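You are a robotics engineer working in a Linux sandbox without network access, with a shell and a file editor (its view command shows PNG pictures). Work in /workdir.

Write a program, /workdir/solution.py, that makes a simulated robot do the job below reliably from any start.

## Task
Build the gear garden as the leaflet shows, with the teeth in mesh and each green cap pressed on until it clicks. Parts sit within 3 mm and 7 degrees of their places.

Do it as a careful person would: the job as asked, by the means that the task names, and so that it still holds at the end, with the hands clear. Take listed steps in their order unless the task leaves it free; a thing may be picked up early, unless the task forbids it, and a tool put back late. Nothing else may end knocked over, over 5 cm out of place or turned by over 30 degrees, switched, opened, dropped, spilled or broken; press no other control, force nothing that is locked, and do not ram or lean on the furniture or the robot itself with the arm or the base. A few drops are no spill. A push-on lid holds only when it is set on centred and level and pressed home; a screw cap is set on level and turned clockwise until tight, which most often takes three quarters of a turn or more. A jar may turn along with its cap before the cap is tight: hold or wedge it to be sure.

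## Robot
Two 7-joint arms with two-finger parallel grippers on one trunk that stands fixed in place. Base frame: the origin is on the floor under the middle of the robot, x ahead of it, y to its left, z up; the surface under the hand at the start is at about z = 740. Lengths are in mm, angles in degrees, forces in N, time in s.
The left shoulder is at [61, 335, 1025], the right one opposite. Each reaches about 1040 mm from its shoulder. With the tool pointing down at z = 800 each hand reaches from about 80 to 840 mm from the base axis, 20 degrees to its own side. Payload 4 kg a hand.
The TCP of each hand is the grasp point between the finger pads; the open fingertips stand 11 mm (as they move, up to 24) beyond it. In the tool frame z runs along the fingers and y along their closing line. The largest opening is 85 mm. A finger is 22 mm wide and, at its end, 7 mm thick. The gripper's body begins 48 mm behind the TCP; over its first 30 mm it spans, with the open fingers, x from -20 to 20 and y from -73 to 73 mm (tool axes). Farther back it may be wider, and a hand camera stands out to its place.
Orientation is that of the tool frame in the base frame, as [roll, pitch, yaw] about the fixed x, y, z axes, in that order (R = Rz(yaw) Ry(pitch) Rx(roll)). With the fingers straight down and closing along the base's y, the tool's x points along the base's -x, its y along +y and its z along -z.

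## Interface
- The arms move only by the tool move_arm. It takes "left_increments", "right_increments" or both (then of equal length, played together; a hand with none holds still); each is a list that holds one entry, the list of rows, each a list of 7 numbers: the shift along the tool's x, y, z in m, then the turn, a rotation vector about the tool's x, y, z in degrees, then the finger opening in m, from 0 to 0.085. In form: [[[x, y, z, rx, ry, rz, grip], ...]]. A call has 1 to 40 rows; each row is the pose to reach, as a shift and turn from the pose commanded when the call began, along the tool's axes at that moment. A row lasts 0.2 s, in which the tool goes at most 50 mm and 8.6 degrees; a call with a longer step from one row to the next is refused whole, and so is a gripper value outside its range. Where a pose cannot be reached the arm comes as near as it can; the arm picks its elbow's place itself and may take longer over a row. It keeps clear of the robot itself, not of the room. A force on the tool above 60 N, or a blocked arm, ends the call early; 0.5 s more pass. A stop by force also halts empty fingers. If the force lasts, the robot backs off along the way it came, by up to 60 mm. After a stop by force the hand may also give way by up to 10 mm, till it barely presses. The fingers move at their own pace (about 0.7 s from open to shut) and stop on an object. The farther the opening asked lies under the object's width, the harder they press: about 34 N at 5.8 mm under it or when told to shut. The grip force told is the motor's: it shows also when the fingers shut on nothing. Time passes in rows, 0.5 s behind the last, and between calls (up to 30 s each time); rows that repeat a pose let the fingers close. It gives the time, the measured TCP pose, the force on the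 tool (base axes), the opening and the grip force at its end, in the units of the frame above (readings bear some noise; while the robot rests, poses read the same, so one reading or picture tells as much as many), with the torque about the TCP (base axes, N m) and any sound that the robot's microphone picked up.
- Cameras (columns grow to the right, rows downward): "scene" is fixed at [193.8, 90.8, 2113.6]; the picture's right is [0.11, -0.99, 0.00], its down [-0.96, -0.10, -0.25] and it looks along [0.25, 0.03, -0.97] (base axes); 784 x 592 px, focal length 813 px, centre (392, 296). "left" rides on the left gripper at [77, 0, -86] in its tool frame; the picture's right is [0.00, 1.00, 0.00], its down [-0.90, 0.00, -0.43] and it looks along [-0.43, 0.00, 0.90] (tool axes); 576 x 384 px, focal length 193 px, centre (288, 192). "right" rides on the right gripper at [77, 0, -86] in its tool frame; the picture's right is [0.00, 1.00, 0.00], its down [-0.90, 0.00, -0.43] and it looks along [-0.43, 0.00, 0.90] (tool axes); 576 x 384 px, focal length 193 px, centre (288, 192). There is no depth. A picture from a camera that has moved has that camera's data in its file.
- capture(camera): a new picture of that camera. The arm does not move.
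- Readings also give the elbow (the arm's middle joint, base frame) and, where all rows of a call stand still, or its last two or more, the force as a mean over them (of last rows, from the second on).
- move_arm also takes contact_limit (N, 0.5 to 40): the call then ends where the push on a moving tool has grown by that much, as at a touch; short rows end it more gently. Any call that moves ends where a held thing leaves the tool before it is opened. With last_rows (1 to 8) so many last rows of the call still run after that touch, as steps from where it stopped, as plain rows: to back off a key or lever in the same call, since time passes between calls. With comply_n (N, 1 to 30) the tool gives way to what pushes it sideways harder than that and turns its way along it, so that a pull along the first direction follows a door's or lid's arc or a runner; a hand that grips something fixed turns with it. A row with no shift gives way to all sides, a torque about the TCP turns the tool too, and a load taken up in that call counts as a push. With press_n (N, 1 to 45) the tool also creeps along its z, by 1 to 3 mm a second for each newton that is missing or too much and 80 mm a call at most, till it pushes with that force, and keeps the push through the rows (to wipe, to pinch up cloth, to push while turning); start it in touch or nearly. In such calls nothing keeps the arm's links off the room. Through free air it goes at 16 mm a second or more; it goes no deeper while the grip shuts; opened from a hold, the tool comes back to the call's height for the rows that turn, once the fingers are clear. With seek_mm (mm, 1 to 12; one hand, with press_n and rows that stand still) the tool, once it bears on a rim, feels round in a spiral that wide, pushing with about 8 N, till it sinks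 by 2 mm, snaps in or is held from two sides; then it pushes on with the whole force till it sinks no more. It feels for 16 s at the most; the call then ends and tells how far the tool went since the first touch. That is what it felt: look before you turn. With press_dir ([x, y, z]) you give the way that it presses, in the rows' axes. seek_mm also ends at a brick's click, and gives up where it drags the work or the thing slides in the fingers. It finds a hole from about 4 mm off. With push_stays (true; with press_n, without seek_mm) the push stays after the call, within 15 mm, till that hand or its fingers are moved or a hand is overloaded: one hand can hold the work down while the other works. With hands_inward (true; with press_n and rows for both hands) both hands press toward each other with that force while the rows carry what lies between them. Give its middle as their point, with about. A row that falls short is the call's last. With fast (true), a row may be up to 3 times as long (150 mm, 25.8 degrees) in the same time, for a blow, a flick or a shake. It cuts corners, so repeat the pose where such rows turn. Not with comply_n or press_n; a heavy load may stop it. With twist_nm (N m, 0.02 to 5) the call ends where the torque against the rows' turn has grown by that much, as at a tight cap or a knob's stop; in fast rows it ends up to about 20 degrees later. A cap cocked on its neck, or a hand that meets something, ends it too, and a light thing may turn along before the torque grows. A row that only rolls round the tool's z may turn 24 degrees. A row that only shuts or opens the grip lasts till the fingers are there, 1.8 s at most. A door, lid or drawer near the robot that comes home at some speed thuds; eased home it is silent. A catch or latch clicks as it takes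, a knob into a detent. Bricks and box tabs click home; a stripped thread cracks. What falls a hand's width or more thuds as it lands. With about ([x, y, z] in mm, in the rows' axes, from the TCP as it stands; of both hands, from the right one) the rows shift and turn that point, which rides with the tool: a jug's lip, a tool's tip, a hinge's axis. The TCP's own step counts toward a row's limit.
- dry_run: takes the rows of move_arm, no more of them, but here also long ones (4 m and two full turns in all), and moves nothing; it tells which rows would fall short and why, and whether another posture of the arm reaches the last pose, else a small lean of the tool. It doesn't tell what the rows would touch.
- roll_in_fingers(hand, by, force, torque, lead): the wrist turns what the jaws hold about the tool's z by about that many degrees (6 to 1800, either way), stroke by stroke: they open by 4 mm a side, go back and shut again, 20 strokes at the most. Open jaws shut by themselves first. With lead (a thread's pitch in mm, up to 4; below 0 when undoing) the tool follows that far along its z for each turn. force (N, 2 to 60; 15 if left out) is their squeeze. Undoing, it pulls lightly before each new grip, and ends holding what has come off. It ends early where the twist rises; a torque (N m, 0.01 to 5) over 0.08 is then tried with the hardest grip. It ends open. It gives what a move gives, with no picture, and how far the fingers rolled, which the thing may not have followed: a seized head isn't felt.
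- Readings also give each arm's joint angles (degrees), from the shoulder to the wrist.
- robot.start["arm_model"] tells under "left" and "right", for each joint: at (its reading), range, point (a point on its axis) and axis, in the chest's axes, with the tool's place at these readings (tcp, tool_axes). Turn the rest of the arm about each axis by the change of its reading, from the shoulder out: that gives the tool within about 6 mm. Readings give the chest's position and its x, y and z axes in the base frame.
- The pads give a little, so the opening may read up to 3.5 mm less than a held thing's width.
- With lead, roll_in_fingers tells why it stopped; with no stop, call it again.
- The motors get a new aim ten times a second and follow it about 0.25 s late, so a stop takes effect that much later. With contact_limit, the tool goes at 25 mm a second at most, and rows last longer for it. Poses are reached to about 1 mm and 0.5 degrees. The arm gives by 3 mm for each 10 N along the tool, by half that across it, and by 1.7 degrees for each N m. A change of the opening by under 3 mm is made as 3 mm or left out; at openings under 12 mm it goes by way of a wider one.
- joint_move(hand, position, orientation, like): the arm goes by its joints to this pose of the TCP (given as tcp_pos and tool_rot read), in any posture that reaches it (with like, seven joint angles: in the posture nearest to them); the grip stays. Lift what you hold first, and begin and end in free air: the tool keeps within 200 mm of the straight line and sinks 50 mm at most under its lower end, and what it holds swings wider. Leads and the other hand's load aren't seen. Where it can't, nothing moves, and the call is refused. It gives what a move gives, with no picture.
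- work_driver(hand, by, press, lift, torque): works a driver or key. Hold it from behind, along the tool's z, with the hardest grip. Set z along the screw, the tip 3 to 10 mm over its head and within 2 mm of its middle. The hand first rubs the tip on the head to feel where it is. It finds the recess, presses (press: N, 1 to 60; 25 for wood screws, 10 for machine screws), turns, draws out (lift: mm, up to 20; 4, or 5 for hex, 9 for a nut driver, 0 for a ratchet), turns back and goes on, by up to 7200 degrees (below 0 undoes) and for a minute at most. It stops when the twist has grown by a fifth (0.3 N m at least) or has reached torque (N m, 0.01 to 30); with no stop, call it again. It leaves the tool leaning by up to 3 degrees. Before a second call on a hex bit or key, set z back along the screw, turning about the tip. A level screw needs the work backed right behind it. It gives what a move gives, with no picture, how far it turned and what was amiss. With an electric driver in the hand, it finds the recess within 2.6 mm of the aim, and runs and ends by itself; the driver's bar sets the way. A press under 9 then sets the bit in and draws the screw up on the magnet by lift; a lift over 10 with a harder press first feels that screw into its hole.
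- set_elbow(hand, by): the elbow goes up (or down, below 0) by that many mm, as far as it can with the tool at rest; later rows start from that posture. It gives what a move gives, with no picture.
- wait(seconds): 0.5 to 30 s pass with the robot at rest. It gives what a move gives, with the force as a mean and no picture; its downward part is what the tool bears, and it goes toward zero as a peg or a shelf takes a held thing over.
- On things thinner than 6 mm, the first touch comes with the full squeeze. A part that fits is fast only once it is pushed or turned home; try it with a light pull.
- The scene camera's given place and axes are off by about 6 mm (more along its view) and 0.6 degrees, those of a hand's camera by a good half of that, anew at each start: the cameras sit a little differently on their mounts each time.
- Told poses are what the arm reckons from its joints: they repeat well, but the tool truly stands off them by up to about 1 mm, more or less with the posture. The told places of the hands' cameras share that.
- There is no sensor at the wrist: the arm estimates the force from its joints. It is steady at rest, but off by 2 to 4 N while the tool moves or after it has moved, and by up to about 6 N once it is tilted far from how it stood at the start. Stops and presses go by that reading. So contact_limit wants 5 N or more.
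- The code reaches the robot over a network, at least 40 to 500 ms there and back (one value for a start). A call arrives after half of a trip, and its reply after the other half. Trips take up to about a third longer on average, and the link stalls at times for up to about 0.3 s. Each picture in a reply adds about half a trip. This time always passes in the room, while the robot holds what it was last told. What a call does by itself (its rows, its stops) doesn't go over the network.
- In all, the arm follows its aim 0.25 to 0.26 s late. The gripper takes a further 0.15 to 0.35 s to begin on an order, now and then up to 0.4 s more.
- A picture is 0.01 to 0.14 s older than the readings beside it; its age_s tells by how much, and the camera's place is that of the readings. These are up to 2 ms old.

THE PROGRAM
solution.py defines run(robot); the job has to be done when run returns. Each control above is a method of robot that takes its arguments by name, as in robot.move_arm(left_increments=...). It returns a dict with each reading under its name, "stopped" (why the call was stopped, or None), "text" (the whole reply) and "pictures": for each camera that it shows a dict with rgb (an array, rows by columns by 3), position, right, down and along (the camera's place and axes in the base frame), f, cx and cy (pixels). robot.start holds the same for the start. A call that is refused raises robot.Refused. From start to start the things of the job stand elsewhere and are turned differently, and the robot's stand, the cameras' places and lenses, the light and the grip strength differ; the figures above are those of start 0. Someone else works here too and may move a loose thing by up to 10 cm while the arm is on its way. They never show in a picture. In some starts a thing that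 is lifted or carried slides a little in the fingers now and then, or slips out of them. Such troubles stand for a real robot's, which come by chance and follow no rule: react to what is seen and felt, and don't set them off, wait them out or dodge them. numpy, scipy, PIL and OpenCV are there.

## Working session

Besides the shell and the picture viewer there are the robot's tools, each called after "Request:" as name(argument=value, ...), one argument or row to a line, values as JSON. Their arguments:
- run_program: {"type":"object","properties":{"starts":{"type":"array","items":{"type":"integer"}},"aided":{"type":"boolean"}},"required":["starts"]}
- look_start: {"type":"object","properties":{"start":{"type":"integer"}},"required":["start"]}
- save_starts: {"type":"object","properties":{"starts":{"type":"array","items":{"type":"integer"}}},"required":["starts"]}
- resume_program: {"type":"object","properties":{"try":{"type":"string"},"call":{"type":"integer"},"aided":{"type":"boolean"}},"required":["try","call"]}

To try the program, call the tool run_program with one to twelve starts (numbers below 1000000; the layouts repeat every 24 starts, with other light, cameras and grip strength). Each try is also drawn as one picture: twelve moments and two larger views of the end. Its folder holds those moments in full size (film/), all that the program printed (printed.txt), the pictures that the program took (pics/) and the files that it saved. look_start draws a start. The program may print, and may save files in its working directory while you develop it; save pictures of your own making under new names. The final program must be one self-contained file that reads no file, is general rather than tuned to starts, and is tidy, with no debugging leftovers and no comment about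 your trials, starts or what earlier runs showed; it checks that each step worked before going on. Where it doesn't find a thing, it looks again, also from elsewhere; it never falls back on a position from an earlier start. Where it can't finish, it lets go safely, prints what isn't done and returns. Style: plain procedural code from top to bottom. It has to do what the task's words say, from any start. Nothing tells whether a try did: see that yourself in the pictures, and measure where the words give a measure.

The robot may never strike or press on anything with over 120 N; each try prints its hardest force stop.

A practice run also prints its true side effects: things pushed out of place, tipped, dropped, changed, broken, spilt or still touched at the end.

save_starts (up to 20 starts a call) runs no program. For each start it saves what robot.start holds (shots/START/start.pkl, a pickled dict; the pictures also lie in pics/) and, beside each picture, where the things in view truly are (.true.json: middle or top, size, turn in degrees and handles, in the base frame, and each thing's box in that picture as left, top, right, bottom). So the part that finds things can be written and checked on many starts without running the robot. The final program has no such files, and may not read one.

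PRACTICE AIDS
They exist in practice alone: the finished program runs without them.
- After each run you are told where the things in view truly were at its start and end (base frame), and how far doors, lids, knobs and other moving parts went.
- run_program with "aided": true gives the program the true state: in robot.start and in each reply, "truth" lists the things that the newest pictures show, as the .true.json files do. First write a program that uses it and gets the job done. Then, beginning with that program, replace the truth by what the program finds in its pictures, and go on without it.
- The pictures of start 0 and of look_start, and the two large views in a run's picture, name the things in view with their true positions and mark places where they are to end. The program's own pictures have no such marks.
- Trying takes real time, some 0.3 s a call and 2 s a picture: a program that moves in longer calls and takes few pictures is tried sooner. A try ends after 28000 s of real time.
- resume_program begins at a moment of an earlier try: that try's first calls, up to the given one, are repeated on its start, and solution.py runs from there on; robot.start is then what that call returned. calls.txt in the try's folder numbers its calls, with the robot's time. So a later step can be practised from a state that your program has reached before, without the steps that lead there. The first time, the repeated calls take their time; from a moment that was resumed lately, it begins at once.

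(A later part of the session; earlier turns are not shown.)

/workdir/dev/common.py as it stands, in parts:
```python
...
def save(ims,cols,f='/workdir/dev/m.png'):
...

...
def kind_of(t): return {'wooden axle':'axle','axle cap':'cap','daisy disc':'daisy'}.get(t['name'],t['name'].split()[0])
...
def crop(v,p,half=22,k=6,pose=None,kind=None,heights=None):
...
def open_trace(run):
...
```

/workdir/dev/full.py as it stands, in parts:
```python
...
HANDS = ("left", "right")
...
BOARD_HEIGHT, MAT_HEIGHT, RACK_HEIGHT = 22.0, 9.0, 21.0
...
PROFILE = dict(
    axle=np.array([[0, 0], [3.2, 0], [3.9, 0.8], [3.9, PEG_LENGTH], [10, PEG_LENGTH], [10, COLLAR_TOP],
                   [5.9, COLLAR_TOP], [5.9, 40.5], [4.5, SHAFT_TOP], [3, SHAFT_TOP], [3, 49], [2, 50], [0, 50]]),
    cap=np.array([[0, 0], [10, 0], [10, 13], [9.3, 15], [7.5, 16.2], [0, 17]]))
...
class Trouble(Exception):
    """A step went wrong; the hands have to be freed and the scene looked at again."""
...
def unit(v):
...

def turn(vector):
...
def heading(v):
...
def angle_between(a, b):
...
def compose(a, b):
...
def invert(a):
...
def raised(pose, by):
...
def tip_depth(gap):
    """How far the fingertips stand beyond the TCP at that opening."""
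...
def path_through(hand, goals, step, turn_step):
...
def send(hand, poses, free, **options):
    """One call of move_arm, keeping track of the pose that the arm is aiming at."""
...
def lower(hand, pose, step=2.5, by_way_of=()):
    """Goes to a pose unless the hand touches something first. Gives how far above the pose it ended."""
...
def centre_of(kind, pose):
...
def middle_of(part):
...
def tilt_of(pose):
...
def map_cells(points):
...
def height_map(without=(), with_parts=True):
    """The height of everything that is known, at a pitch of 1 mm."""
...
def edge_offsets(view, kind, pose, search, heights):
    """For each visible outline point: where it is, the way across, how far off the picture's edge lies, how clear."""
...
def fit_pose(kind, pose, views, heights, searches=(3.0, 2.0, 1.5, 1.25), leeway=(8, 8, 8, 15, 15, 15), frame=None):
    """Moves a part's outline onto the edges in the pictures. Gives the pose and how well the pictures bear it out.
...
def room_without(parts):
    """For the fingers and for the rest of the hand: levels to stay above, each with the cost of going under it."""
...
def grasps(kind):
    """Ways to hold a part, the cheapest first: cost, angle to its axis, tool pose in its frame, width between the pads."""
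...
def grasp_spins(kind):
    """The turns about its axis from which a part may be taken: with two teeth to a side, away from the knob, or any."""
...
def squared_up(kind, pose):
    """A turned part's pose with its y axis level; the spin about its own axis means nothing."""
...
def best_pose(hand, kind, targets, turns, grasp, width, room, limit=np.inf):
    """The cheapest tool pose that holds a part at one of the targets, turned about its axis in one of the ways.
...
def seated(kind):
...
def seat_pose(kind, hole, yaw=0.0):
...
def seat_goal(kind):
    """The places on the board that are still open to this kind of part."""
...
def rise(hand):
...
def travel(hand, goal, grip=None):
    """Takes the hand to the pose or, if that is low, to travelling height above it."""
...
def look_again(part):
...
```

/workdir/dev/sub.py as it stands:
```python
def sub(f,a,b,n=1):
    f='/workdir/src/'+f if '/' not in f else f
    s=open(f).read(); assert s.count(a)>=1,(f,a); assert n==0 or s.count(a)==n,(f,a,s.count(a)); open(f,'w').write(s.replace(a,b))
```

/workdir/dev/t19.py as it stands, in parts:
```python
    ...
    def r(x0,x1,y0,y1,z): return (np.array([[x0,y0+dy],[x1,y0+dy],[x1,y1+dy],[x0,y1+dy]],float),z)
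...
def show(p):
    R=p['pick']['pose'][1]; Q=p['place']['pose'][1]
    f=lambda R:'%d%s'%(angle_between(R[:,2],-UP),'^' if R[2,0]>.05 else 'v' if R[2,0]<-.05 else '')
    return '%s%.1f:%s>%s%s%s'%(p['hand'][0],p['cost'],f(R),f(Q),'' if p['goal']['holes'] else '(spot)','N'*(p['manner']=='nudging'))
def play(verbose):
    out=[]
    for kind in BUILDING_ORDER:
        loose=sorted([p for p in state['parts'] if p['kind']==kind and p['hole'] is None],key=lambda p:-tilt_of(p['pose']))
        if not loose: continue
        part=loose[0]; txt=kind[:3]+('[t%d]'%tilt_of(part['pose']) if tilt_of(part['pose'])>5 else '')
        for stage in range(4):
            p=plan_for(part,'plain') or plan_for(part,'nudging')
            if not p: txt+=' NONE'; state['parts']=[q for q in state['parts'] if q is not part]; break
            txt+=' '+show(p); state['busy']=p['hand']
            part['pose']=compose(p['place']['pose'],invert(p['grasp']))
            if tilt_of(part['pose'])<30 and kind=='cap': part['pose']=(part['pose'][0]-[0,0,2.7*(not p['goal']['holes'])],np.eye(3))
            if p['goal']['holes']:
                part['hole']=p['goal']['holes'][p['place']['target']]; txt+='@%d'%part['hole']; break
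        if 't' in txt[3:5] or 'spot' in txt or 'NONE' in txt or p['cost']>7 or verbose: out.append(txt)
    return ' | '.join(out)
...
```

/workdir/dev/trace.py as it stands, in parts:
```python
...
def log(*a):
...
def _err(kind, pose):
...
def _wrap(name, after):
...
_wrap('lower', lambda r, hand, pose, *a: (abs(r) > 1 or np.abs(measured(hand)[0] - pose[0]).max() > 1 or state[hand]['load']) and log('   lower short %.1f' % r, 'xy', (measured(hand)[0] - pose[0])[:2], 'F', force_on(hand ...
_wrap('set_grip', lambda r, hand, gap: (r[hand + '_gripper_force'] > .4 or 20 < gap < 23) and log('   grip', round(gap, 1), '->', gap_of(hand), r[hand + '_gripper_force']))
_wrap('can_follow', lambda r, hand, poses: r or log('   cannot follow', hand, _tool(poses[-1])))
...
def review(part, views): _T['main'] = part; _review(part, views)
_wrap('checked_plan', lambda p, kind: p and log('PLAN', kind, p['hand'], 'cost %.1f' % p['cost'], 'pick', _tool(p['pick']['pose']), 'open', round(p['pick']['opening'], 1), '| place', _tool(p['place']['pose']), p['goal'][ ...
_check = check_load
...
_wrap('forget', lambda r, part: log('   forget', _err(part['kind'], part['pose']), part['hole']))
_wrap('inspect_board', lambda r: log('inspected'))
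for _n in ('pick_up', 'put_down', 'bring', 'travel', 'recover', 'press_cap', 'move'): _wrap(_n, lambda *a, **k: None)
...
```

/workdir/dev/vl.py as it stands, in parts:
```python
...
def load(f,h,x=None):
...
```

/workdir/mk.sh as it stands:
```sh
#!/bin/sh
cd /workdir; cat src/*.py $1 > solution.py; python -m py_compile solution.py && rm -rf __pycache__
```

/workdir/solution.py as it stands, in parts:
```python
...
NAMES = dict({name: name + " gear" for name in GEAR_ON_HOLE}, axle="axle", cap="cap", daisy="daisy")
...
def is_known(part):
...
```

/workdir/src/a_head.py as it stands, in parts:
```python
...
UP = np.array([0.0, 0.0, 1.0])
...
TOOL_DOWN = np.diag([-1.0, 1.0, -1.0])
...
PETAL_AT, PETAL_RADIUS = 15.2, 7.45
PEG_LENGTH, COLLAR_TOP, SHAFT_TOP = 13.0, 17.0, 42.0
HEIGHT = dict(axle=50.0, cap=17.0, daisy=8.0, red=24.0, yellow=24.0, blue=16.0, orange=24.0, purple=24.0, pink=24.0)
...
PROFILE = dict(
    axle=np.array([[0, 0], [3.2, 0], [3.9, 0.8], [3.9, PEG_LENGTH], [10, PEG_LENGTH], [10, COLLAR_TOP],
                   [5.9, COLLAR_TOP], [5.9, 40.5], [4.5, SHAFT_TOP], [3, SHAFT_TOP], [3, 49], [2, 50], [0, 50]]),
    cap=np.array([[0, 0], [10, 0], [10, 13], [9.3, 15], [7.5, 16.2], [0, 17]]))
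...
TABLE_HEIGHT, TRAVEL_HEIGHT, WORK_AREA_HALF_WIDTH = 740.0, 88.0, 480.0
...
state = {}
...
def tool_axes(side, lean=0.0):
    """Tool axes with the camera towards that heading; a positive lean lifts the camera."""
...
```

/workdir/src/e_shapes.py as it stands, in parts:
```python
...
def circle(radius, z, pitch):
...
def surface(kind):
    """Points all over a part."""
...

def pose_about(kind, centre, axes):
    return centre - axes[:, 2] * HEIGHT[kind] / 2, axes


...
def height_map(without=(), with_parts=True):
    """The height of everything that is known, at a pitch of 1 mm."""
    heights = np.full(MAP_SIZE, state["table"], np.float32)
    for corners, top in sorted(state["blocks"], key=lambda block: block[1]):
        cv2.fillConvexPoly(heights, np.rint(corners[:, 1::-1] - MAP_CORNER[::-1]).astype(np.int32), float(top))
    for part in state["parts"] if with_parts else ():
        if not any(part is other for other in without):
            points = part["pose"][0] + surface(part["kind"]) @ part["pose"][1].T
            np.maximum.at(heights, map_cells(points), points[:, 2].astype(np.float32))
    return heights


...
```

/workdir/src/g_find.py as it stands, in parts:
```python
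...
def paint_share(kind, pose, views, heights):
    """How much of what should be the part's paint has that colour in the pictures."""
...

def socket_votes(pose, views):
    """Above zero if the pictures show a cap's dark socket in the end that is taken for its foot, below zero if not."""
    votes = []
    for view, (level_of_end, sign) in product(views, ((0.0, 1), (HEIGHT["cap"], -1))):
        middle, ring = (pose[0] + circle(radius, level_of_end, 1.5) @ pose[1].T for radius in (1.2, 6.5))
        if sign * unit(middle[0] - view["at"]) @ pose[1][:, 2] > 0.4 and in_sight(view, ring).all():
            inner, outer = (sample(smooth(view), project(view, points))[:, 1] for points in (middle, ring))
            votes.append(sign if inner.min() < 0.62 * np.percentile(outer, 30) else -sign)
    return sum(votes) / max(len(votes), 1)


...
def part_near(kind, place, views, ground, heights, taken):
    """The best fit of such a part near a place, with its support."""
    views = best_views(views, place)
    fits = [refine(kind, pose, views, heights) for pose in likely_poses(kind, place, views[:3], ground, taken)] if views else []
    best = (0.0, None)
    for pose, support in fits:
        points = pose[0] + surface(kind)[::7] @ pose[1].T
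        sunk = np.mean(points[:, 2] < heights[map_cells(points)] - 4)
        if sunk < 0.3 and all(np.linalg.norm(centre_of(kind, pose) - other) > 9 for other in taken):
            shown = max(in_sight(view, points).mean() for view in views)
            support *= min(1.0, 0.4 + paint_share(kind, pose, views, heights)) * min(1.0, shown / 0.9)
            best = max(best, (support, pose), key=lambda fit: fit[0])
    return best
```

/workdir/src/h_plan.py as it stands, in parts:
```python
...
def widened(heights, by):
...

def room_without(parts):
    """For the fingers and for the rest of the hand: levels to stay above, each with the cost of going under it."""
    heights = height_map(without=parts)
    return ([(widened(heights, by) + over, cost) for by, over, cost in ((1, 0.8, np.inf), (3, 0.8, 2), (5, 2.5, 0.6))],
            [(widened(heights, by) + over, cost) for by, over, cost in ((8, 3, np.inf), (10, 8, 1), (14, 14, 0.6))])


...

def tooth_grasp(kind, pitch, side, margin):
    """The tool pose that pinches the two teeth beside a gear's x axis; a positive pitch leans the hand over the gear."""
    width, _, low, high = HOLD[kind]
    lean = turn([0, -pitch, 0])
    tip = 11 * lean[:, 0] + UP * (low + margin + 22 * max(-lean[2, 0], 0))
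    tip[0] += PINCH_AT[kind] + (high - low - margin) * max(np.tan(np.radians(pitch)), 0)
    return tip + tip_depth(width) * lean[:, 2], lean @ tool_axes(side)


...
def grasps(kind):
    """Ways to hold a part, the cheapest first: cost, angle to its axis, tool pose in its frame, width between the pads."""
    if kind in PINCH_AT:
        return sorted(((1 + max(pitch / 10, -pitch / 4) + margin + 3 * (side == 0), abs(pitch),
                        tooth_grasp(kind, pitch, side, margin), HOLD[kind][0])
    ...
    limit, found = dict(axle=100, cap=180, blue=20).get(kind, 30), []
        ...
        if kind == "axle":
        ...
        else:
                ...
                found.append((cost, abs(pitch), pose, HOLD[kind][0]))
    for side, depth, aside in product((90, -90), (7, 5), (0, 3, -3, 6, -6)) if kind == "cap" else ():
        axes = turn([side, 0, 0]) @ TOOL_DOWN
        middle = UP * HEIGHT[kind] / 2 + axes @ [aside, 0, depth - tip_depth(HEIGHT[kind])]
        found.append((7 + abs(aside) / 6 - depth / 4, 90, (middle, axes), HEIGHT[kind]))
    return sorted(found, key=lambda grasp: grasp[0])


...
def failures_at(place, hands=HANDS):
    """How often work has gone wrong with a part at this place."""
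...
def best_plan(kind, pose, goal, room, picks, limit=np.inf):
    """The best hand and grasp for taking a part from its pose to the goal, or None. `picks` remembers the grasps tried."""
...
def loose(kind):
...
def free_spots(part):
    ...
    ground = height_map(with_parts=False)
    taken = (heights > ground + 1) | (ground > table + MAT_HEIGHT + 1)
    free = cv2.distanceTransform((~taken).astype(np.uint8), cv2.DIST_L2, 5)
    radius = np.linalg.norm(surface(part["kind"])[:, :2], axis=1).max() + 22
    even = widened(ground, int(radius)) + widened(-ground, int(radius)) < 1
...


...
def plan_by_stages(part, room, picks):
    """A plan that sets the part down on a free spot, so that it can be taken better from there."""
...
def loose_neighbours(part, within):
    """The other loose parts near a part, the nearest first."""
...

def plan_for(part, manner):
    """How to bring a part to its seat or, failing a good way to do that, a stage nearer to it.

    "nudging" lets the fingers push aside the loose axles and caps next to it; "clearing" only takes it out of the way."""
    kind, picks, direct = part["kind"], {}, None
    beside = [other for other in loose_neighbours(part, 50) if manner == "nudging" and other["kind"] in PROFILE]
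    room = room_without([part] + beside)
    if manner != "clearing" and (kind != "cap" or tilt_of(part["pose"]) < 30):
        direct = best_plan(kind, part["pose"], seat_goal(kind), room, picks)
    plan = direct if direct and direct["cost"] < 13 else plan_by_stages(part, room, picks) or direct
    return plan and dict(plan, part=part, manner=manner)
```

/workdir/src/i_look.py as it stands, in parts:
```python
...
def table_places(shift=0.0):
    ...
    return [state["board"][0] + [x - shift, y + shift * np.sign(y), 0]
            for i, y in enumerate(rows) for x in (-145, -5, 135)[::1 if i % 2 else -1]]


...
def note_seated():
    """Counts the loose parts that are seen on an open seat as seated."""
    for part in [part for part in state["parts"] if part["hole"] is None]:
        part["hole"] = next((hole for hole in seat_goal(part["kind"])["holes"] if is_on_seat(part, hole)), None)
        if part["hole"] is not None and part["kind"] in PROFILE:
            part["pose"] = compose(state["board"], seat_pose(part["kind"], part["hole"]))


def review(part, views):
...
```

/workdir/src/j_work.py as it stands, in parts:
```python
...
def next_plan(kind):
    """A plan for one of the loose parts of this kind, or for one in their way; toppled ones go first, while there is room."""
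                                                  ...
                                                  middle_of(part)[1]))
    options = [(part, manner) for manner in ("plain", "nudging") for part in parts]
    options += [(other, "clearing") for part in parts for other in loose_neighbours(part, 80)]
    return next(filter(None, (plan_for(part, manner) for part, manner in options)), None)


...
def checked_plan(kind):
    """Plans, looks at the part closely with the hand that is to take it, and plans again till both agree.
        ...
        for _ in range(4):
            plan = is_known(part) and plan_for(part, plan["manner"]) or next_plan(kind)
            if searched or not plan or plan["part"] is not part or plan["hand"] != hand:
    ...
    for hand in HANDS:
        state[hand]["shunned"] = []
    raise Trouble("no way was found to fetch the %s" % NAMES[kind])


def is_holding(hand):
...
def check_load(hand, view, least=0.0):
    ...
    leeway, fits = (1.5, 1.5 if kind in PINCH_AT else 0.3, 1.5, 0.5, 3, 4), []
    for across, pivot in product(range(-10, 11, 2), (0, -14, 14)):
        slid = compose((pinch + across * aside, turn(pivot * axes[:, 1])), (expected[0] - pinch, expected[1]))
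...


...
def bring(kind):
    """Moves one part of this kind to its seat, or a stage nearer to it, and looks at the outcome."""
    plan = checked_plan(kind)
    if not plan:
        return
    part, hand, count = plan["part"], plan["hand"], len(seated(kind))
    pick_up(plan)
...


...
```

```bash
cd /workdir; grep -v "found\|find_parts" runs/023_start33/log.txt | cut -c1-200 | awk '$1>215 && $1<720' | grep -v "grip 21.8\|refit #[0-9]* True" | head -100
```

```text
  245  359 PLAN axle left cost 2.8 pick [749.3  56.9 794.7] lean 15v side -158 open 21.8 | place [585.9 156.6 804. ] lean 15v side -130 5 
  255  368    grip 0.0 -> 12.0 26.7
  260  374    in hand #58 12.0 axle [645.1 227.5 853.1] t1 h-125 err [ 0.1  0.5 -0.9] t0 | moved [-0.3 -0.1 -0.2] [-0.  -0.9  0.3] 
  260  374    seat 5 offset [-0.3  0.5  0. ]
  268  385    lower short -0.3 xy [0.4 0.1] F [ 0.1 -0.3  1.4]
  283  403 PLAN axle left cost 0.7 pick [649.9  72.8 793.4] lean 0v side -23 open 21.8 | place [637.6 257.  802. ] lean 0v side -20 3 
  293  411    grip 0.0 -> 12.0 27.0
  297  416    in hand #65 12.0 axle [580.7 278.1 851.9] t1 h-12 err [-0.3  0.1 -0.1] t0 | moved [-0.1 -0.   0.3] [ 0.  -1.5  0. ] 
  297  416    seat 3 offset [0.3 0.3 0. ]
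  306  426    lower short -0.3 xy [0.1 0.1] F [-0.1  0.5  1.9]
  320  449 PLAN axle left cost 3.9 pick [636.7  85.2 778.3] lean 9v side 19 open 21.8 | place [424.5 137.3 768.7] lean 10v side -60 None 
  333  457    grip 0.0 -> 11.6 27.0
  339  464    in hand #72 11.6 axle [419.2 145.6 835.5] t99 h-60 err [ 0.2 -0.4 -0.5] t100 | moved [-0.  -0.   0.2] [-0.   0.8 -0.3] 
  349  476    lower short 1.1 xy [-0.  -0.5] F [ 0.5 -0.3  2.1]
  366  493 PLAN axle right cost 8.3 pick [428.2 130.3 768.3] lean 29v side -60 open 21.8 | place [593.4 214.7 796. ] lean 70^ side -10 4 
  377  502    grip 0.0 -> 11.6 27.3
  383  510    in hand #77 11.6 axle [549.5 161.8 852.5] t1 h-125 err [-0.5 -0.2  0.5] t1 | moved [-0.6 -0.  -0.4] [0.  0.1 0.7] 
  383  510    seat 4 offset [0.2 0.2 0. ]
  392  522    lower short 0.1 xy [-0.6  0.2] F [0.4 0.8 1.6]
  415  545 PLAN axle left cost 1.0 pick [518.5  86.8 793.1] lean 0v side -87 open 21.8 | place [608.  292.1 802. ] lean 0v side -80 2 
  425  553    grip 0.0 -> 11.6 26.7
  429  560    in hand #84 11.6 axle [597.4 351.4 853.1] t1 h-74 err [-0.6  0.4  0.1] t0 | moved [-0.3  0.  -0. ] [-0.  -0.7  0. ] 
  429  560    seat 2 offset [-0.1 -0.2  0. ]
  438  570    lower short 0.1 xy [-0.2  0.5] F [-0.2 -0.5  2.5]
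  455  589 PLAN axle left cost 11.9 pick [432.5  31.  768.8] lean 46v side 171 open 21.8 | place [623.8 358.4 796.2] lean 70^ side -90 1 nudging
  464  596    lower short 9.3 xy [-0.2 -0.3] F [-0.4 -0.4  2.1]
  464  596 TROUBLE in pick_up the left hand touched something on its way to the axle
  483  614 PLAN axle left cost 5.4 pick [472.5  39.2 778.2] lean 17v side -19 open 21.8 | place [627.  353.8 801.6] lean 50^ side -100 1 nudging
  493  624    grip 0.0 -> 11.6 26.6
  499  633    in hand #94 11.6 axle [568.6 368.7 851.6] t1 h71 err [0.6 1.7 2.6] t8 | moved [-2.1 -0.  -1.3] [-0.   1.2 -0.4] 
  499  633    seat 1 offset [-0.2 -0.5  0. ]
  502  637    in hand #95 11.6 axle [622.4 330.7 854.2] t2 h66 err [-0.6 -2.3  4.2] t9 | moved [ 3.5 -0.   2.6] [-0.   1.7 -0.5] AGAIN
  504  639    in hand #96 11.6 axle [623.4 334.7 853.2] t0 h-27 err [ 0.4 -3.3  4.2] t11 | moved [0. 0. 0.] [0. 0. 0.] AGAIN
  510  646    lower short 17.0 xy [ 0.3 -0. ] F [ 3.1 -1.4  1. ]
  512  650    lower short 16.3 xy [-0.1 -0.8] F [ 1.5 -2.6  1. ]
  515  653    lower short 16.5 xy [-0.4  0.5] F [ 2.2 -2.5  0.8]
  517  657    lower short 15.6 xy [0.8 0.2] F [ 2.6 -1.5 -0.7]
  520  661    lower short 15.3 xy [-0.6  0. ] F [ 3.1 -1.2  0.2]
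  522  664    lower short 15.2 xy [ 0.3 -0.7] F [ 2.  -1.2  0.5]
  524  667    lower short 14.2 xy [-0.1  1. ] F [ 1.2 -1.4  0. ]
  527  671    lower short 13.7 xy [-0.6 -1.3] F [ 2.2 -1.4 -0.6]
  530  674    lower short 13.2 xy [0.2 0.7] F [ 1.5 -1.7  1.2]
  534  678    lower short 12.3 xy [-0.2 -0.1] F [ 2.2 -2.   0.4]
  537  682    lower short 11.0 xy [0.9 0.2] F [ 2.9 -2.  -1.2]
  540  686    lower short 10.8 xy [-0.7 -0.5] F [ 2.7 -0.5  0.5]
  543  690    lower short 10.6 xy [0.3 0. ] F [ 2.4 -1.4 -0.2]
  546  694    lower short 10.4 xy [ 0.  -0.1] F [ 2.4 -2.2  1.2]
  549  698    lower short 10.1 xy [-0.4  0.4] F [ 1.7 -2.2  0.1]
  552  702    lower short 9.9 xy [ 0.1 -0.4] F [ 3.  -2.7  1.1]
  556  706    lower short 9.7 xy [-0.2  0.4] F [ 2.4 -2.7  0.6]
  558  711    in hand #97 11.6 axle [564.1 359.9 851.9] t14 h-92 err [ 0.1 -4.1 -1.1] t37 | moved [-3.3  0.  -2. ] [  0.  -13.7   0.3] 
  558  711    seat 1 offset [ 0.2 -0.   0. ]
  560  714    in hand #98 11.6 axle [624.1 334.7 853. ] t0 h-152 err [-0.9 -4.3  0. ] t23 | moved [0. 0. 0.] [0. 0. 0.] AGAIN
  567  721    lower short 11.9 xy [ 0.1 -1. ] F [ 2.7 -2.2  1.7]
  569  725    lower short 11.8 xy [0.2 1.2] F [ 2.7 -1.8  1.3]
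  572  728    lower short 11.9 xy [ 0.  -0.7] F [ 1.7 -3.3  1.2]
  574  732    lower short 11.6 xy [-0.7  0. ] F [ 2.1 -2.2 -0.4]
  577  736    lower short 11.7 xy [ 0.5 -0.3] F [ 1.7 -2.1  0.2]
  580  739    lower short 11.7 xy [ 0.1 -0. ] F [ 2.2 -1.6  1. ]
  582  743    lower short 11.7 xy [-0.6  0. ] F [ 1.6 -2.   0.7]
  585  748    lower short 11.8 xy [0.3 0.1] F [ 2.2 -2.1  0.4]
  588  752    lower short 11.9 xy [-0.  -0.1] F [ 2.1 -2.4 -0.3]
  592  756    lower short 11.8 xy [ 0.7 -0. ] F [ 2.7 -2.4 -1.1]
  595  761    lower short 11.6 xy [-0.1  0. ] F [ 2.  -2.   1.7]
  598  765    lower short 11.6 xy [-0.2  0.3] F [ 2.  -0.7  1.1]
  601  769    lower short 11.6 xy [-0.2 -0.6] F [ 2.9 -2.3  1.6]
  604  773    lower short 11.5 xy [0.4 0. ] F [ 2.4 -1.4  0.7]
  607  778    lower short 11.7 xy [-0.3 -0.3] F [ 2.7 -2.4  0.3]
  610  782    lower short 11.6 xy [0.1 0.3] F [ 3.3 -2.3  0. ]
  613  786    lower short 11.4 xy [-0.4  0.2] F [ 3.4 -3.2  0.4]
  613  786 TROUBLE in put_down the axle would not go on its place
  626  802    lower short -0.9 xy [-0.1  0.3] F [1.2 0.5 1.3]
  649  822 inspected
  655  827    refit #108 False 0.63 axle [461.4  42.8 754. ] t78 h-18 err [3.4 2.8 1. ] t77
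  655  827    forget axle [461.4  42.8 754. ] t78 h-18 err [3.4 2.8 1. ] t77 None
  655  827    refit #108 False 0.58 axle [453.8  26.9 752.9] t116 h170 err [ -4.2 -13.1  -0.1] t77
  655  827    forget axle [453.8  26.9 752.9] t116 h170 err [ -4.2 -13.1  -0.1] t77 None
  664  835 PLAN axle left cost 9.0 pick [439.4  83.6 767.5] lean 31v side -140 open 21.8 | place [623.8 356.9 796.2] lean 70^ side -90 1 
  675  841    grip 0.0 -> 11.6 26.8
  682  847    in hand #112 11.6 axle [563.5 393.9 853.5] t0 h93 err [ 0.5 -0.1 -0.5] t1 | moved [-0.1  0.  -0.2] [-0.   0.1 -0.2] 
  682  847    seat 1 offset [ 0.1 -0.9  0. ]
  691  855    lower short -0.3 xy [0.3 0.4] F [ 4.1 -2.2 -0.7]
  712  876 PLAN axle right cost 5.9 pick [459.2  39.4 777.5] lean 8^ side -21 open 21.8 | place [415.7  59.9 769.4] lean 15v side 60 None 
```

```bash
cd /workdir/dev && cat > t44.py <<'EOF'
from common import *
import sys
def check(view,load,pivots,pen,lee):
    axes=view['tool'][1]; kind=load['kind']; expected=compose(view['tool'],invert(load['grasp'])); middle=centre_of(kind,expected)
    aside=np.cross(axes[:,1],unit(middle-view['at'])); pinch=view['tool'][0]+(tip_depth(load['width'])-5)*axes[:,2]; fits=[]
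    for across,pivot in product(range(-10,11,2),pivots):
        slid=compose((pinch+across*aside,turn(pivot*axes[:,1])),(expected[0]-pinch,expected[1]))
        pose,s=fit_pose(kind,slid,[view],None,(2.,1.5,1.25),(1.5,.3,1.5,.5,lee,4),axes)
        fits.append((pose,s-.03*bool(across)-pen(pivot),pivot,s))
    return max(fits,key=lambda f:f[1]),fits
R={}
for run in ('023_start33','023_start43','023_start24','023_start28','020_start9','020_start4'):
    V=open_trace(run)
    for n,v in enumerate(V):
        if v and v['by']=='check_load' and v['load']['kind']=='axle':
            e=compose(v['tool'],invert(v['load']['grasp'])); c=centre_of('axle',e)
            T=[t for t in v['truth'] if kind_of(t)=='axle' and np.linalg.norm(np.array(t['centre'])-c)<15]
            if not T: continue
            t=T[0]; b,fits=check(v,v['load'],(0,-8,8,-16,16,-28,28),lambda p:0,3)
            by={p:max(f[3] for f in fits if f[2]==p) for p in (-28,-16,-8,0,8,16,28)}
            if abs(t['tilt']-tilt_of(e))>2.5 or b[2]!=0 and b[1]>by[0]+.02:
                print(run,n,'exp t%.0f true t%d'%(tilt_of(e),t['tilt']),'best',b[2],'t%.0f'%tilt_of(b[0]),'err',centre_of('axle',b[0])-t['centre'],np.round(list(by.values()),2),'pitch %.0f'%angle_between(e[1][:,2],-v['tool'][1][:,2]),flush=True)
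            R[run,n]=by[0]
print(len(R),np.percentile(list(R.values()),[0,5,25,50]))
EOF
timeout 570 python t44.py
```

```text
023_start33 94 exp t0 true t8 best -8 t6 err [0.42 0.61 2.53] [0.22 0.29 0.76 0.48 0.39 0.39 0.57] pitch 50
023_start33 95 exp t0 true t9 best 28 t29 err [-0.38 -0.89  4.72] [0.28 0.36 0.5  0.46 0.31 0.42 0.5 ] pitch 49
023_start33 96 exp t0 true t11 best -8 t8 err [ 0.46 -0.42  3.12] [0.22 0.34 0.84 0.56 0.46 0.59 0.6 ] pitch 47
023_start33 97 exp t0 true t37 best -28 t28 err [ 0.09 -2.85 -2.35] [0.46 0.4  0.29 0.31 0.26 0.38 0.35] pitch 47
023_start33 98 exp t0 true t23 best -8 t9 err [-0.59 -2.71 -0.44] [0.36 0.36 0.41 0.39 0.37 0.33 0.34] pitch 61
023_start33 119 exp t100 true t100 best 28 t74 err [ 1.67  2.2  -2.34] [0.24 0.27 0.35 0.56 0.61 0.63 0.69] pitch 85
023_start33 120 exp t100 true t100 best 28 t75 err [ 1.85  2.33 -2.27] [0.24 0.28 0.37 0.54 0.62 0.63 0.73] pitch 84
023_start43 158 exp t0 true t3 best 0 t2 err [ 0.82 -2.24  1.38] [0.24 0.47 0.54 0.66 0.5  0.43 0.49] pitch 50
023_start28 43 exp t100 true t99 best 28 t73 err [ 0.39  0.35 -4.5 ] [0.24 0.23 0.38 0.47 0.42 0.5  0.55] pitch 90
023_start28 44 exp t100 true t99 best 28 t72 err [ 0.48  0.43 -3.67] [0.24 0.25 0.37 0.48 0.41 0.48 0.54] pitch 89
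023_start28 55 exp t0 true t0 best 8 t7 err [-1.25 -0.18 -0.29] [0.43 0.41 0.55 0.63 0.72 0.44 0.41] pitch 35
023_start28 56 exp t0 true t0 best 8 t6 err [-0.42 -1.59 -0.32] [0.38 0.39 0.54 0.61 0.7  0.44 0.33] pitch 35
020_start9 44 exp t0 true t0 best -8 t6 err [-0.7   0.56  1.11] [0.6  0.56 0.72 0.67 0.32 0.23 0.23] pitch 0
020_start4 43 exp t100 true t99 best 28 t74 err [ 2.4  -0.44 -2.52] [0.2  0.28 0.41 0.65 0.43 0.61 0.67] pitch 85
020_start4 62 exp t0 true t1 best 8 t5 err [-0.07 -1.76  0.57] [0.49 0.43 0.56 0.6  0.7  0.41 0.43] pitch 35
020_start4 82 exp t0 true t0 best -28 t27 err [1.2  1.83 4.03] [0.64 0.48 0.59 0.54 0.32 0.31 0.24] pitch 25
87 [0.31 0.48 0.64 0.69]
```

```bash
cd /workdir/dev && python - <<'EOF'
from sub import sub
sub('j_work.py','(0, -14, 14)):','(0, -8, 8, -16, 16)):')
sub('i_look.py','for x in (-145, -5, 135)','for x in (-175, -20, 135)')
sub('i_look.py','''    support *= min(1.0, 0.4 + paint_share(kind, pose, views, heights))
''','''    support = credit(kind, pose, support, views, heights)
''')
sub('g_find.py','''            support *= min(1.0, 0.4 + paint_share(kind, pose, views, heights)) * min(1.0, shown / 0.9)
''','''            support = credit(kind, pose, support, views, heights) * min(1.0, shown / 0.9)
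''')
sub('g_find.py','''def socket_votes(pose, views):''','''def step_support(pose, views, heights):
    """How well the pictures show the edges across an axle, which a mere wooden ledge does not have."""
    found = filter(None, (edge_offsets(view, "axle", pose, 1.25, heights) for view in views))
    matches = [match for _, across, offset, clearness, grain in found
               for match in (clearness * np.exp(-(offset / grain / 0.9) ** 2))[abs(across @ pose[1][:, 2]) > 0.5]]
    return sum(matches) / max(len(matches), 8)


def credit(kind, pose, support, views, heights):
    """The support of a fit, lowered if the paint is wrong or if the steps of a lying axle do not show."""
    if kind == "axle" and tilt_of(pose) > 30:
        support = min(support, 1.3 * step_support(pose, views, heights))
    return support * min(1.0, 0.4 + paint_share(kind, pose, views, heights))


def socket_votes(pose, views):''')
sub('h_plan.py','''    for side, depth, aside in product((90, -90), (7, 5), (0, 3, -3, 6, -6)) if kind == "cap" else ():
        axes = turn([side, 0, 0]) @ TOOL_DOWN
        middle = UP * HEIGHT[kind] / 2 + axes @ [aside, 0, depth - tip_depth(HEIGHT[kind])]
        found.append((7 + abs(aside) / 6 - depth / 4, 90, (middle, axes), HEIGHT[kind]))
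    return sorted(found, key=lambda grasp: grasp[0])
''','''    return sorted(found + list(makeshift_grasps(kind)), key=lambda grasp: grasp[0])
''')
sub('h_plan.py','''def tooth_grasp(kind''','''def makeshift_grasps(kind):
    """Ways to take a lying part out of a tight spot: a cap by its ends, an axle by its collar."""
    if kind == "cap":
        ways = [(90, turn([side, 0, 0]) @ TOOL_DOWN, HEIGHT[kind] / 2, HEIGHT[kind]) for side in (90, -90)]
    else:
        ways = [(pitch, tool_axes(0, sign * pitch), COLLAR_TOP - 2, 2 * COLLAR_RADIUS)
                for pitch, sign in product(range(60, 141, 10), (1, -1)) if kind == "axle"]
    for (pitch, axes, height, width), depth, aside in product(ways, (7, 4.5), (0, 3, -3, 6, -6)):
        yield 7 + abs(aside) / 6 - depth / 4, pitch, (UP * height + axes @ [aside, 0, depth - tip_depth(width)], axes), width


def tooth_grasp(kind''')
sub('a_head.py','PEG_LENGTH, COLLAR_TOP, SHAFT_TOP = 13.0, 17.0, 42.0','PEG_LENGTH, COLLAR_RADIUS, COLLAR_TOP, SHAFT_TOP = 13.0, 10.0, 17.0, 42.0')
sub('a_head.py','''[3.9, PEG_LENGTH], [10, PEG_LENGTH], [10, COLLAR_TOP],
                   [5.9, COLLAR_TOP], [5.9, 40.5], [4.5, SHAFT_TOP], [3, SHAFT_TOP], [3, 49], [2, 50], [0, 50]]),''','''[3.9, PEG_LENGTH], [COLLAR_RADIUS, PEG_LENGTH],
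                   [COLLAR_RADIUS, COLLAR_TOP], [5.9, COLLAR_TOP], [5.9, 40.5], [4.5, SHAFT_TOP], [3, SHAFT_TOP],
                   [3, 49], [2, 50], [0, 50]]),''')
EOF
cat > t45.py <<'EOF'
from t19 import *
for run,n in (('023_start43',117),('023_start43',164),('023_start33',88),('023_start33',92)):
    V=open_trace(run); state['parts']=[dict(p) for p in V[n]['parts']]
    ground = height_map(with_parts=False); state["tall"] = widened(ground * (ground > state["table"] + TRAVEL_HEIGHT), 20)
    print(run,n,[(middle_of(p).round(),round(tilt_of(p['pose']))) for p in loose('axle')])
    for i in range(5):
        if not loose('axle'): break
        t0=time.time(); p=next_plan('axle')
        if not p: print('NONE'); break
        part=p['part']; print('  ',middle_of(part).round(),show(p),'w',p['width'],p['pick']['opening'],'%.0fs'%(time.time()-t0)); state['busy']=p['hand']
        part['pose']=compose(p['place']['pose'],invert(p['grasp']))
        if p['goal']['holes']: part['hole']=p['goal']['holes'][p['place']['target']]
EOF
timeout 570 python t45.py
```

```text
023_start43 117 [(array([ 466., -145.,  756.]), 120), (array([ 445., -140.,  750.]), 100)]
   [ 466. -145.  756.] l9.2:39v>20v(spot) w 20.0 30.0 3s
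   [ 445. -140.  750.] l9.3:54^>45v w 11.8 21.8 0s
   [421. -30. 749.] l8.9:49^>50v w 11.8 21.8 0s
023_start43 164 [(array([ 464., -137.,  756.]), 118), (array([581., -86., 763.]), 62)]
   [ 464. -137.  756.] l6.9:8v>10^(spot) w 20.0 30.0 4s
   [ 411. -120.  749.] l8.7:65^>34v w 11.8 21.8 0sTraceback (most recent call last):
  File "/workdir/dev/t45.py", line 8, in <module>
    t0=time.time(); p=next_plan('axle')
                      ~~~~~~~~~^^^^^^^^
  File "/workdir/dev/full.py", line 1649, in next_plan
    return next(filter(None, (plan_for(part, manner) for part, manner in options)), None)
  File "/workdir/dev/full.py", line 1649, in <genexpr>
    return next(filter(None, (plan_for(part, manner) for part, manner in options)), None)
                              ~~~~~~~~^^^^^^^^^^^^^^
  File "/workdir/dev/full.py", line 1290, in plan_for
    direct = best_plan(kind, part["pose"], seat_goal(kind), room, picks)
  File "/workdir/dev/full.py", line 1169, in best_plan
    tilt, tilt_after = tilt_of(pose), tilt_of(goal["poses"][0])
                                              ~~~~~~~~~~~~~^^^
IndexError: list index out of range
```

```bash
cd /workdir/dev && python - <<'EOF'
from sub import sub
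sub('i_look.py','''    """Counts the loose parts that are seen on an open seat as seated."""
''','''    """Counts the loose parts that are seen on an open seat as seated, and drops those that must be mistakes."""
''')
sub('i_look.py','''            part["pose"] = compose(state["board"], seat_pose(part["kind"], part["hole"]))
''','''            part["pose"] = compose(state["board"], seat_pose(part["kind"], part["hole"]))
    state["parts"] = [part for part in state["parts"] if part["hole"] is not None or seat_goal(part["kind"])["holes"]]
''')
EOF
sed -i "s/if not loose('axle'): break/if not loose('axle') or len(seated('axle'))==6: break/; s/(('023_start43',117),('023_start43',164),/(/" t45.py; timeout 570 python t45.py; timeout 400 python t19.py 0 19 9 14 0 3
```

```text
023_start33 88 [(array([454.,  27., 753.]), 115), (array([524., 409., 757.]), 91), (array([463.,  43., 754.]), 69)]
   [454.  27. 753.] l11.8:45v>70^N w 11.8 21.8 2s
   [463.  43. 754.] l6.6:13v>54^ w 11.8 21.8 0s
023_start33 92 [(array([454.,  27., 754.]), 116), (array([524., 409., 757.]), 91), (array([463.,  43., 754.]), 69)]
   [454.  27. 754.] l12.0:46v>70^N w 11.8 21.8 2s
   [463.  43. 754.] l6.4:14v>54^ w 11.8 21.8 0s
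19 13s axl[t118] l7.4:8v>9^(spot)N l7.9:34v>65^@3 | axl[t100] l8.2:44v>54^@4 | axl[t65] l5.0:15^>50v@2 | blu[t10] l7.2:2>10v@2 | cap[t88] r8.6:10v>19v(spot) r8.7:19v>54^(spot) r2.1:0>0@5
9 7s axl[t116] r13.5:23v>40v(spot) r7.5:34v>65^@2 | axl[t100] r9.2:29v>70^N@3 | ora[t14] l8.9:5v>19v@3
14 11s axl[t118] l8.1:7^>9v(spot) r7.9:34v>65^@1 | ora[t15] r10.4:11v>4^@3
0 12s axl[t100] r5.5:4v>4v(spot) r7.5:34v>65^@1 | axl[t99] l7.5:0>0(spot) r8.0:34v>65^@2 | axl[t99] l8.5:44v>54^@3 | blu[t17] l8.7:5>14v@2 | ora l7.2:0>0@3 | pin l7.7:4v>4v@5
3 11s axl[t100] r5.4:4v>4v(spot) r8.8:29v>70^@1 | blu l8.2:14v>14v@2 | ora[t12] l7.2:3^>9v@3 | cap[t88] r9.9:10v>9^(spot) r6.9:19v>53^(spot) r2.1:0>0@5
```

```bash
cd /workdir/dev && rm -f m.png && cat > t46.py <<'EOF'
from t19 import *
V=open_trace('023_start33'); state['parts']=[dict(p) for p in V[88]['parts']]
ground = height_map(with_parts=False); state["tall"] = widened(ground * (ground > state["table"] + TRAVEL_HEIGHT), 20)
c=np.array([459,35,753.]); ims=[crop(V[n],c,half=50,k=4) for n in (86,87)]
H=height_map(); i,j=map_cells(c); ims.append(cv2.resize((H[i-50:i+50,j-50:j+50][::-1,::-1]-738)*8,None,fx=4,fy=4,interpolation=0))
save(ims,3)
for part in loose('axle'):
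    if abs(middle_of(part)[1]-35)>30: continue
    pose=squared_up('axle',part['pose']); room=room_without([part]); print(middle_of(part),tilt_of(pose),heading(pose[1][:,2]))
    ok=[]
    for h in HANDS:
        for cost,pitch,g,w in grasps('axle'):
            if abs(pitch-tilt_of(pose))<72:
                b=best_pose(h,'axle',[pose],grasp_spins('axle'),g,w,room)
                if b: ok.append((round(cost+b['cost'],1),h,pitch,w,b['opening']))
    print(len(ok),sorted(ok)[:10])
EOF
timeout 300 python t46.py
```

```text
[454.44  27.45 753.3 ] 115.40106433483781 170.28907724766634
0 []
[463.12  42.83 753.85] 68.87518964270444 -18.24378909522888
0 []
```

View /workdir/dev/m.png

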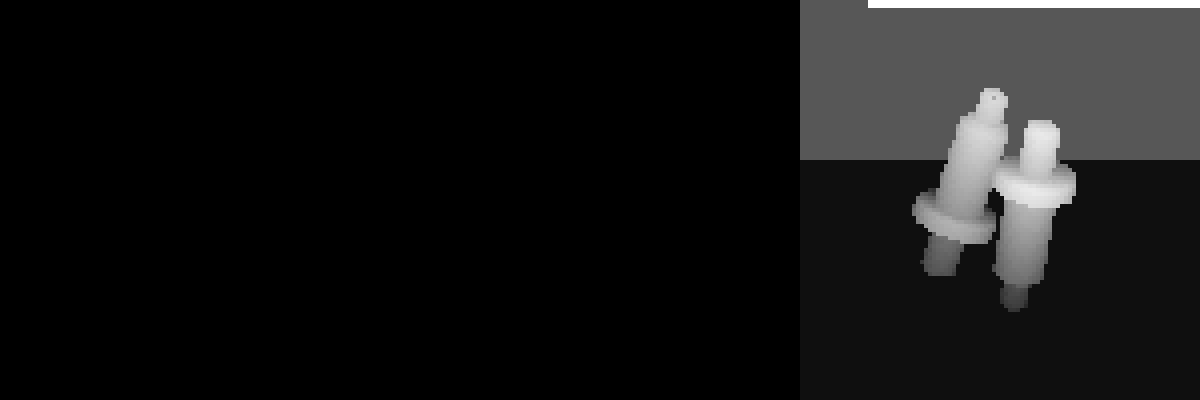

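```bash
cd /workdir/dev && python - <<'EOF'
from sub import sub
s=open('/workdir/src/h_plan.py').read()
a=s.index('def makeshift_grasps'); b=s.index('def tooth_grasp')
s=s[:a]+'''def makeshift_grasps(kind):
    """Ways to take a lying part out of a tight spot: a cap by its ends, an axle by its collar, its tip or its peg."""
    ways, anywhere = [], (0, 3, -3, 6, -6)
    for side in (1, -1):
        if kind == "cap":
            ways.append((90, turn([90 * side, 0, 0]) @ TOOL_DOWN, HEIGHT[kind] / 2, HEIGHT[kind], anywhere))
        if kind == "axle":
            ways += [(pitch, tool_axes(0, side * pitch), height, width, asides) for pitches, height, width, asides in (
                (range(75, 146, 10), COLLAR_TOP - 2, 2 * COLLAR_RADIUS, anywhere),
                (range(75, 106, 10), 46.5, 6.0, [8.5 * side]), (range(85, 126, 10), 6.0, 7.8, [-8.5 * side])) for pitch in pitches]
    for pitch, axes, height, width, asides in ways:
        for depth, aside in product((7, 4.5, 2.5), asides):
            pose = UP * height + axes @ [aside, 0, depth - tip_depth(width)], axes
            yield 4 + abs(aside) / 6 + 10 / depth, pitch, pose, width


'''+s[b:]
open('/workdir/src/h_plan.py','w').write(s)
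EOF
cat >> t46.py <<'EOF'
for c,p,g,w in grasps('axle'):
    if w<8 and p==85 and c<7: tip=g[0]+tip_depth(w)*g[1][:,2]; print(w,tip+11*g[1][:,0],tip-11*g[1][:,0])
EOF
timeout 300 python t46.py;  timeout 250 python t45.py
```

```text
[454.44  27.45 753.3 ] 115.40106433483781 170.28907724766634
0 []
[463.12  42.83 753.85] 68.87518964270444 -18.24378909522888
0 []
6.0 [ 8.67  0.   65.32] [ 6.76  0.   43.4 ]
7.8 [7.19 0.   7.88] [  5.27   0.   -14.04]
6.0 [-6.76 -0.   43.4 ] [-8.67 -0.   65.32]
7.8 [ -5.27  -0.   -14.04] [-7.19 -0.    7.88]
023_start33 88 [(array([454.,  27., 753.]), 115), (array([524., 409., 757.]), 91), (array([463.,  43., 754.]), 69)]
   [524. 409. 757.] l8.8:5v>14v(spot) w 7.8 17.8 4s
   [435. 465. 748.] l8.5:34v>65^ w 11.8 21.8 2s
   [454.  27. 753.] l12.1:45v>70^N w 11.8 21.8 2s
023_start33 92 [(array([454.,  27., 754.]), 116), (array([524., 409., 757.]), 91), (array([463.,  43., 754.]), 69)]
   [524. 409. 757.] l8.8:5v>14v(spot) w 7.8 17.8 4s
   [435. 465. 748.] l8.5:34v>65^ w 11.8 21.8 2s
   [454.  27. 754.] l12.4:46v>70^N w 11.8 21.8 2s
```

```bash
cd /workdir/dev && python - <<'EOF'
from sub import sub
sub('h_plan.py','''def plan_for(part, manner):
    """How to bring a part to its seat or, failing a good way to do that, a stage nearer to it.

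    "nudging" lets the fingers push aside the loose axles and caps next to it; "clearing" only takes it out of the way."""
    kind, picks, direct = part["kind"], {}, None
    beside = [other for other in loose_neighbours(part, 50) if manner == "nudging" and other["kind"] in PROFILE]
    room = room_without([part] + beside)
    if manner != "clearing" and (kind != "cap" or tilt_of(part["pose"]) < 30):
        direct = best_plan(kind, part["pose"], seat_goal(kind), room, picks)
    plan = direct if direct and direct["cost"] < 13 else plan_by_stages(part, room, picks) or direct
    return plan and dict(plan, part=part, manner=manner)
''','''def in_the_way_of(part):
    """The other loose parts that leave less than a finger's room round a part."""
    return [other for other in loose_neighbours(part, 100)
            if np.linalg.norm(points_on(part, 37)[:, None, :2] - points_on(other, 37)[:, :2], axis=-1).min() < 27]


def plan_for(part, clearing):
    """How to bring a part to its seat or, failing a good way to do that, a stage nearer to it; or just out of the way."""
    kind, room, picks, direct = part["kind"], room_without([part]), {}, None
    if not clearing and (kind != "cap" or tilt_of(part["pose"]) < 30):
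        direct = best_plan(kind, part["pose"], seat_goal(kind), room, picks)
    plan = direct if direct and direct["cost"] < 13 else plan_by_stages(part, room, picks) or direct
    return plan and dict(plan, part=part, clearing=clearing)
''')
sub('h_plan.py','''    taken = (heights > ground + 1) | (ground > table + MAT_HEIGHT + 1)
    free = cv2.distanceTransform((~taken).astype(np.uint8), cv2.DIST_L2, 5)
''','''    free = distance_from((heights > ground + 1) | (ground > table + MAT_HEIGHT + 1))
''')
sub('h_plan.py','''def room_without(parts):''','''def distance_from(taken):
    return cv2.distanceTransform((~taken).astype(np.uint8), cv2.DIST_L2, 5)


def room_without(parts):''')
sub('e_shapes.py','''def pose_about(''','''def points_on(part, every=1):
    return part["pose"][0] + surface(part["kind"])[::every] @ part["pose"][1].T


def pose_about(''')
sub('e_shapes.py','''            points = part["pose"][0] + surface(part["kind"]) @ part["pose"][1].T
''','''            points = points_on(part)
''')
sub('j_work.py','''    options = [(part, manner) for manner in ("plain", "nudging") for part in parts]
    options += [(other, "clearing") for part in parts for other in loose_neighbours(part, 80)]
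    return next(filter(None, (plan_for(part, manner) for part, manner in options)), None)
''','''    options = [(part, False) for part in parts] + [(other, True) for part in parts for other in in_the_way_of(part)]
    return next(filter(None, (plan_for(*option) for option in options)), None)


def fingertip_pose(place, room):
    """A hand and a pose that put its shut fingertips on a place, from straight above if possible; or two times None."""
    for lean, hand in product((0, 20, -20), HANDS):
        axes = tool_axes(0, lean)
        found = best_pose(hand, "cap", [(place, np.eye(3))], grasp_spins("cap"), (-tip_depth(0) * axes[:, 2], axes), 0.0, room)
        if found:
            return hand, found["pose"]
    return None, None


def draw_aside(part):
    """Draws a lying part towards free room with the shut fingertips on top of it; tells whether a hand could do that."""
    points = points_on(part, 7)
    free = np.minimum(distance_from(height_map(without=[part]) > points[:, 2].min() + 4), 25)
    way = max(circle(1, 0, 0.4), key=lambda way: sum(free[map_cells(points + by * way)].mean() for by in (8, 16, 24)))
    hand, pose = fingertip_pose(points[points[:, 2].argmax()] - 4 * way, room_without([part]))
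    if not hand or tilt_of(part["pose"]) < 30:
        return False
    travel(hand, pose, grip=0.0)
    lower(hand, raised(pose, -6), 1.5)
    position, axes = raised(state[hand]["aim"], -1.2)
    send(hand, path_through(hand, [(position, axes), (position + 36 * way, axes)], 4.0, 4.0), False, contact_limit=15.0)
    rise(hand)
    look_again(part)
    return True
''')
sub('j_work.py','plan_for(part, plan["manner"])','plan_for(part, plan["clearing"])')
sub('j_work.py','''        state[hand]["shunned"] = []
    raise Trouble("no way''','''        state[hand]["shunned"] = []
    if not next_plan(kind):
        any(map(draw_aside, sorted(loose(kind), key=lambda part: -points_on(part)[:, 2].max())))
    raise Trouble("no way''')
sub('j_work.py','''    plan = checked_plan(kind)
    if not plan:
        return
''','''    plan = checked_plan(kind)
    if not plan or failures_at(middle_of(plan["part"])) % 4 == 3 and draw_aside(plan["part"]):
        return
''')
sub('/workdir/dev/trace.py',"p['manner'].replace('plain', '')","'clearing' * p['clearing'], 'w', p['width']")
sub('/workdir/dev/trace.py',"_wrap('inspect_board'","_wrap('draw_aside', lambda r, part: log('DRAWN', r, _err(part['kind'], part['pose'])))\n_wrap('inspect_board'")
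sub('/workdir/dev/trace.py',"(r[hand + '_gripper_force'] > .4 or 20 < gap < 23)","(r[hand + '_gripper_force'] > .4 or gap < 16)")
sub('/workdir/dev/t19.py',"'N'*(p['manner']=='nudging')","'C'*p['clearing']")
sub('/workdir/dev/t19.py',"plan_for(part,'plain') or plan_for(part,'nudging')","plan_for(part,False)")
EOF
cd /workdir; grep -n "press_cap" -A12 src/j_work.py | head -24
```

```text
268:def press_cap(cap):
269-    """Presses a cap down with the shut fingertips, harder and harder till it clicks."""
270-    top, room = UP * (HEIGHT["cap"] + tip_depth(0)), room_without([cap] + seated("axle"))
271-    goal = dict(poses=[seat_pose("cap", cap["hole"])], turns=spins(np.arange(0, 360, 10)))
272-    options = [(hand, best_place(hand, "cap", goal, (top, TOOL_DOWN), 0.0, room)) for hand in HANDS]
273-    hand, place = next((option for option in options if option[1]), (None, None))
274-    if not place:
275-        raise Trouble("a cap cannot be reached from above")
276-    travel(hand, place["pose"], grip=0.0)
277-    lower(hand, raised(place["pose"], -2), 1.5)
278-    state["heard"] = ""
279-    for force in PRESSING_FORCES:
280-        send(hand, [state[hand]["aim"]] * 5, False, press_n=force)
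--
325:                attempt(press_cap, cap)
326-        if next_kind():
327-            return
328-        attempt(inspect_board)
329-        attempt(take_stock)
330-        if not next_kind() and all(cap["clicked"] for cap in seated("cap")):
331-            return
332-
333-
334-def report():
```

```bash
cd /workdir/dev && python - <<'EOF'
from sub import sub
sub('j_work.py','''    if not plan or failures_at(middle_of(plan["part"])) % 4 == 3 and draw_aside(plan["part"]):
        return
    part, hand, count = plan["part"], plan["hand"], len(seated(kind))
''','''    if not plan:
        return
    part, hand, count = plan["part"], plan["hand"], len(seated(kind))
    if failures_at(middle_of(part)) % 4 == 3 and draw_aside(part):
        raise Trouble("the %s lay awkwardly and has been drawn aside" % NAMES[part["kind"]])
''')
sub('j_work.py','''    points = points_on(part, 7)
    free''','''    if not is_known(part) or part["kind"] not in PROFILE or tilt_of(part["pose"]) < 30:
        return False
    points = points_on(part, 7)
    free''')
sub('j_work.py','''    if not hand or tilt_of(part["pose"]) < 30:
''','''    if not hand:
''')
EOF
cd /workdir; ./mk.sh dev/trace.py; python -m pyflakes solution.py 2>/dev/null | head
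```

```text
(no output)
```

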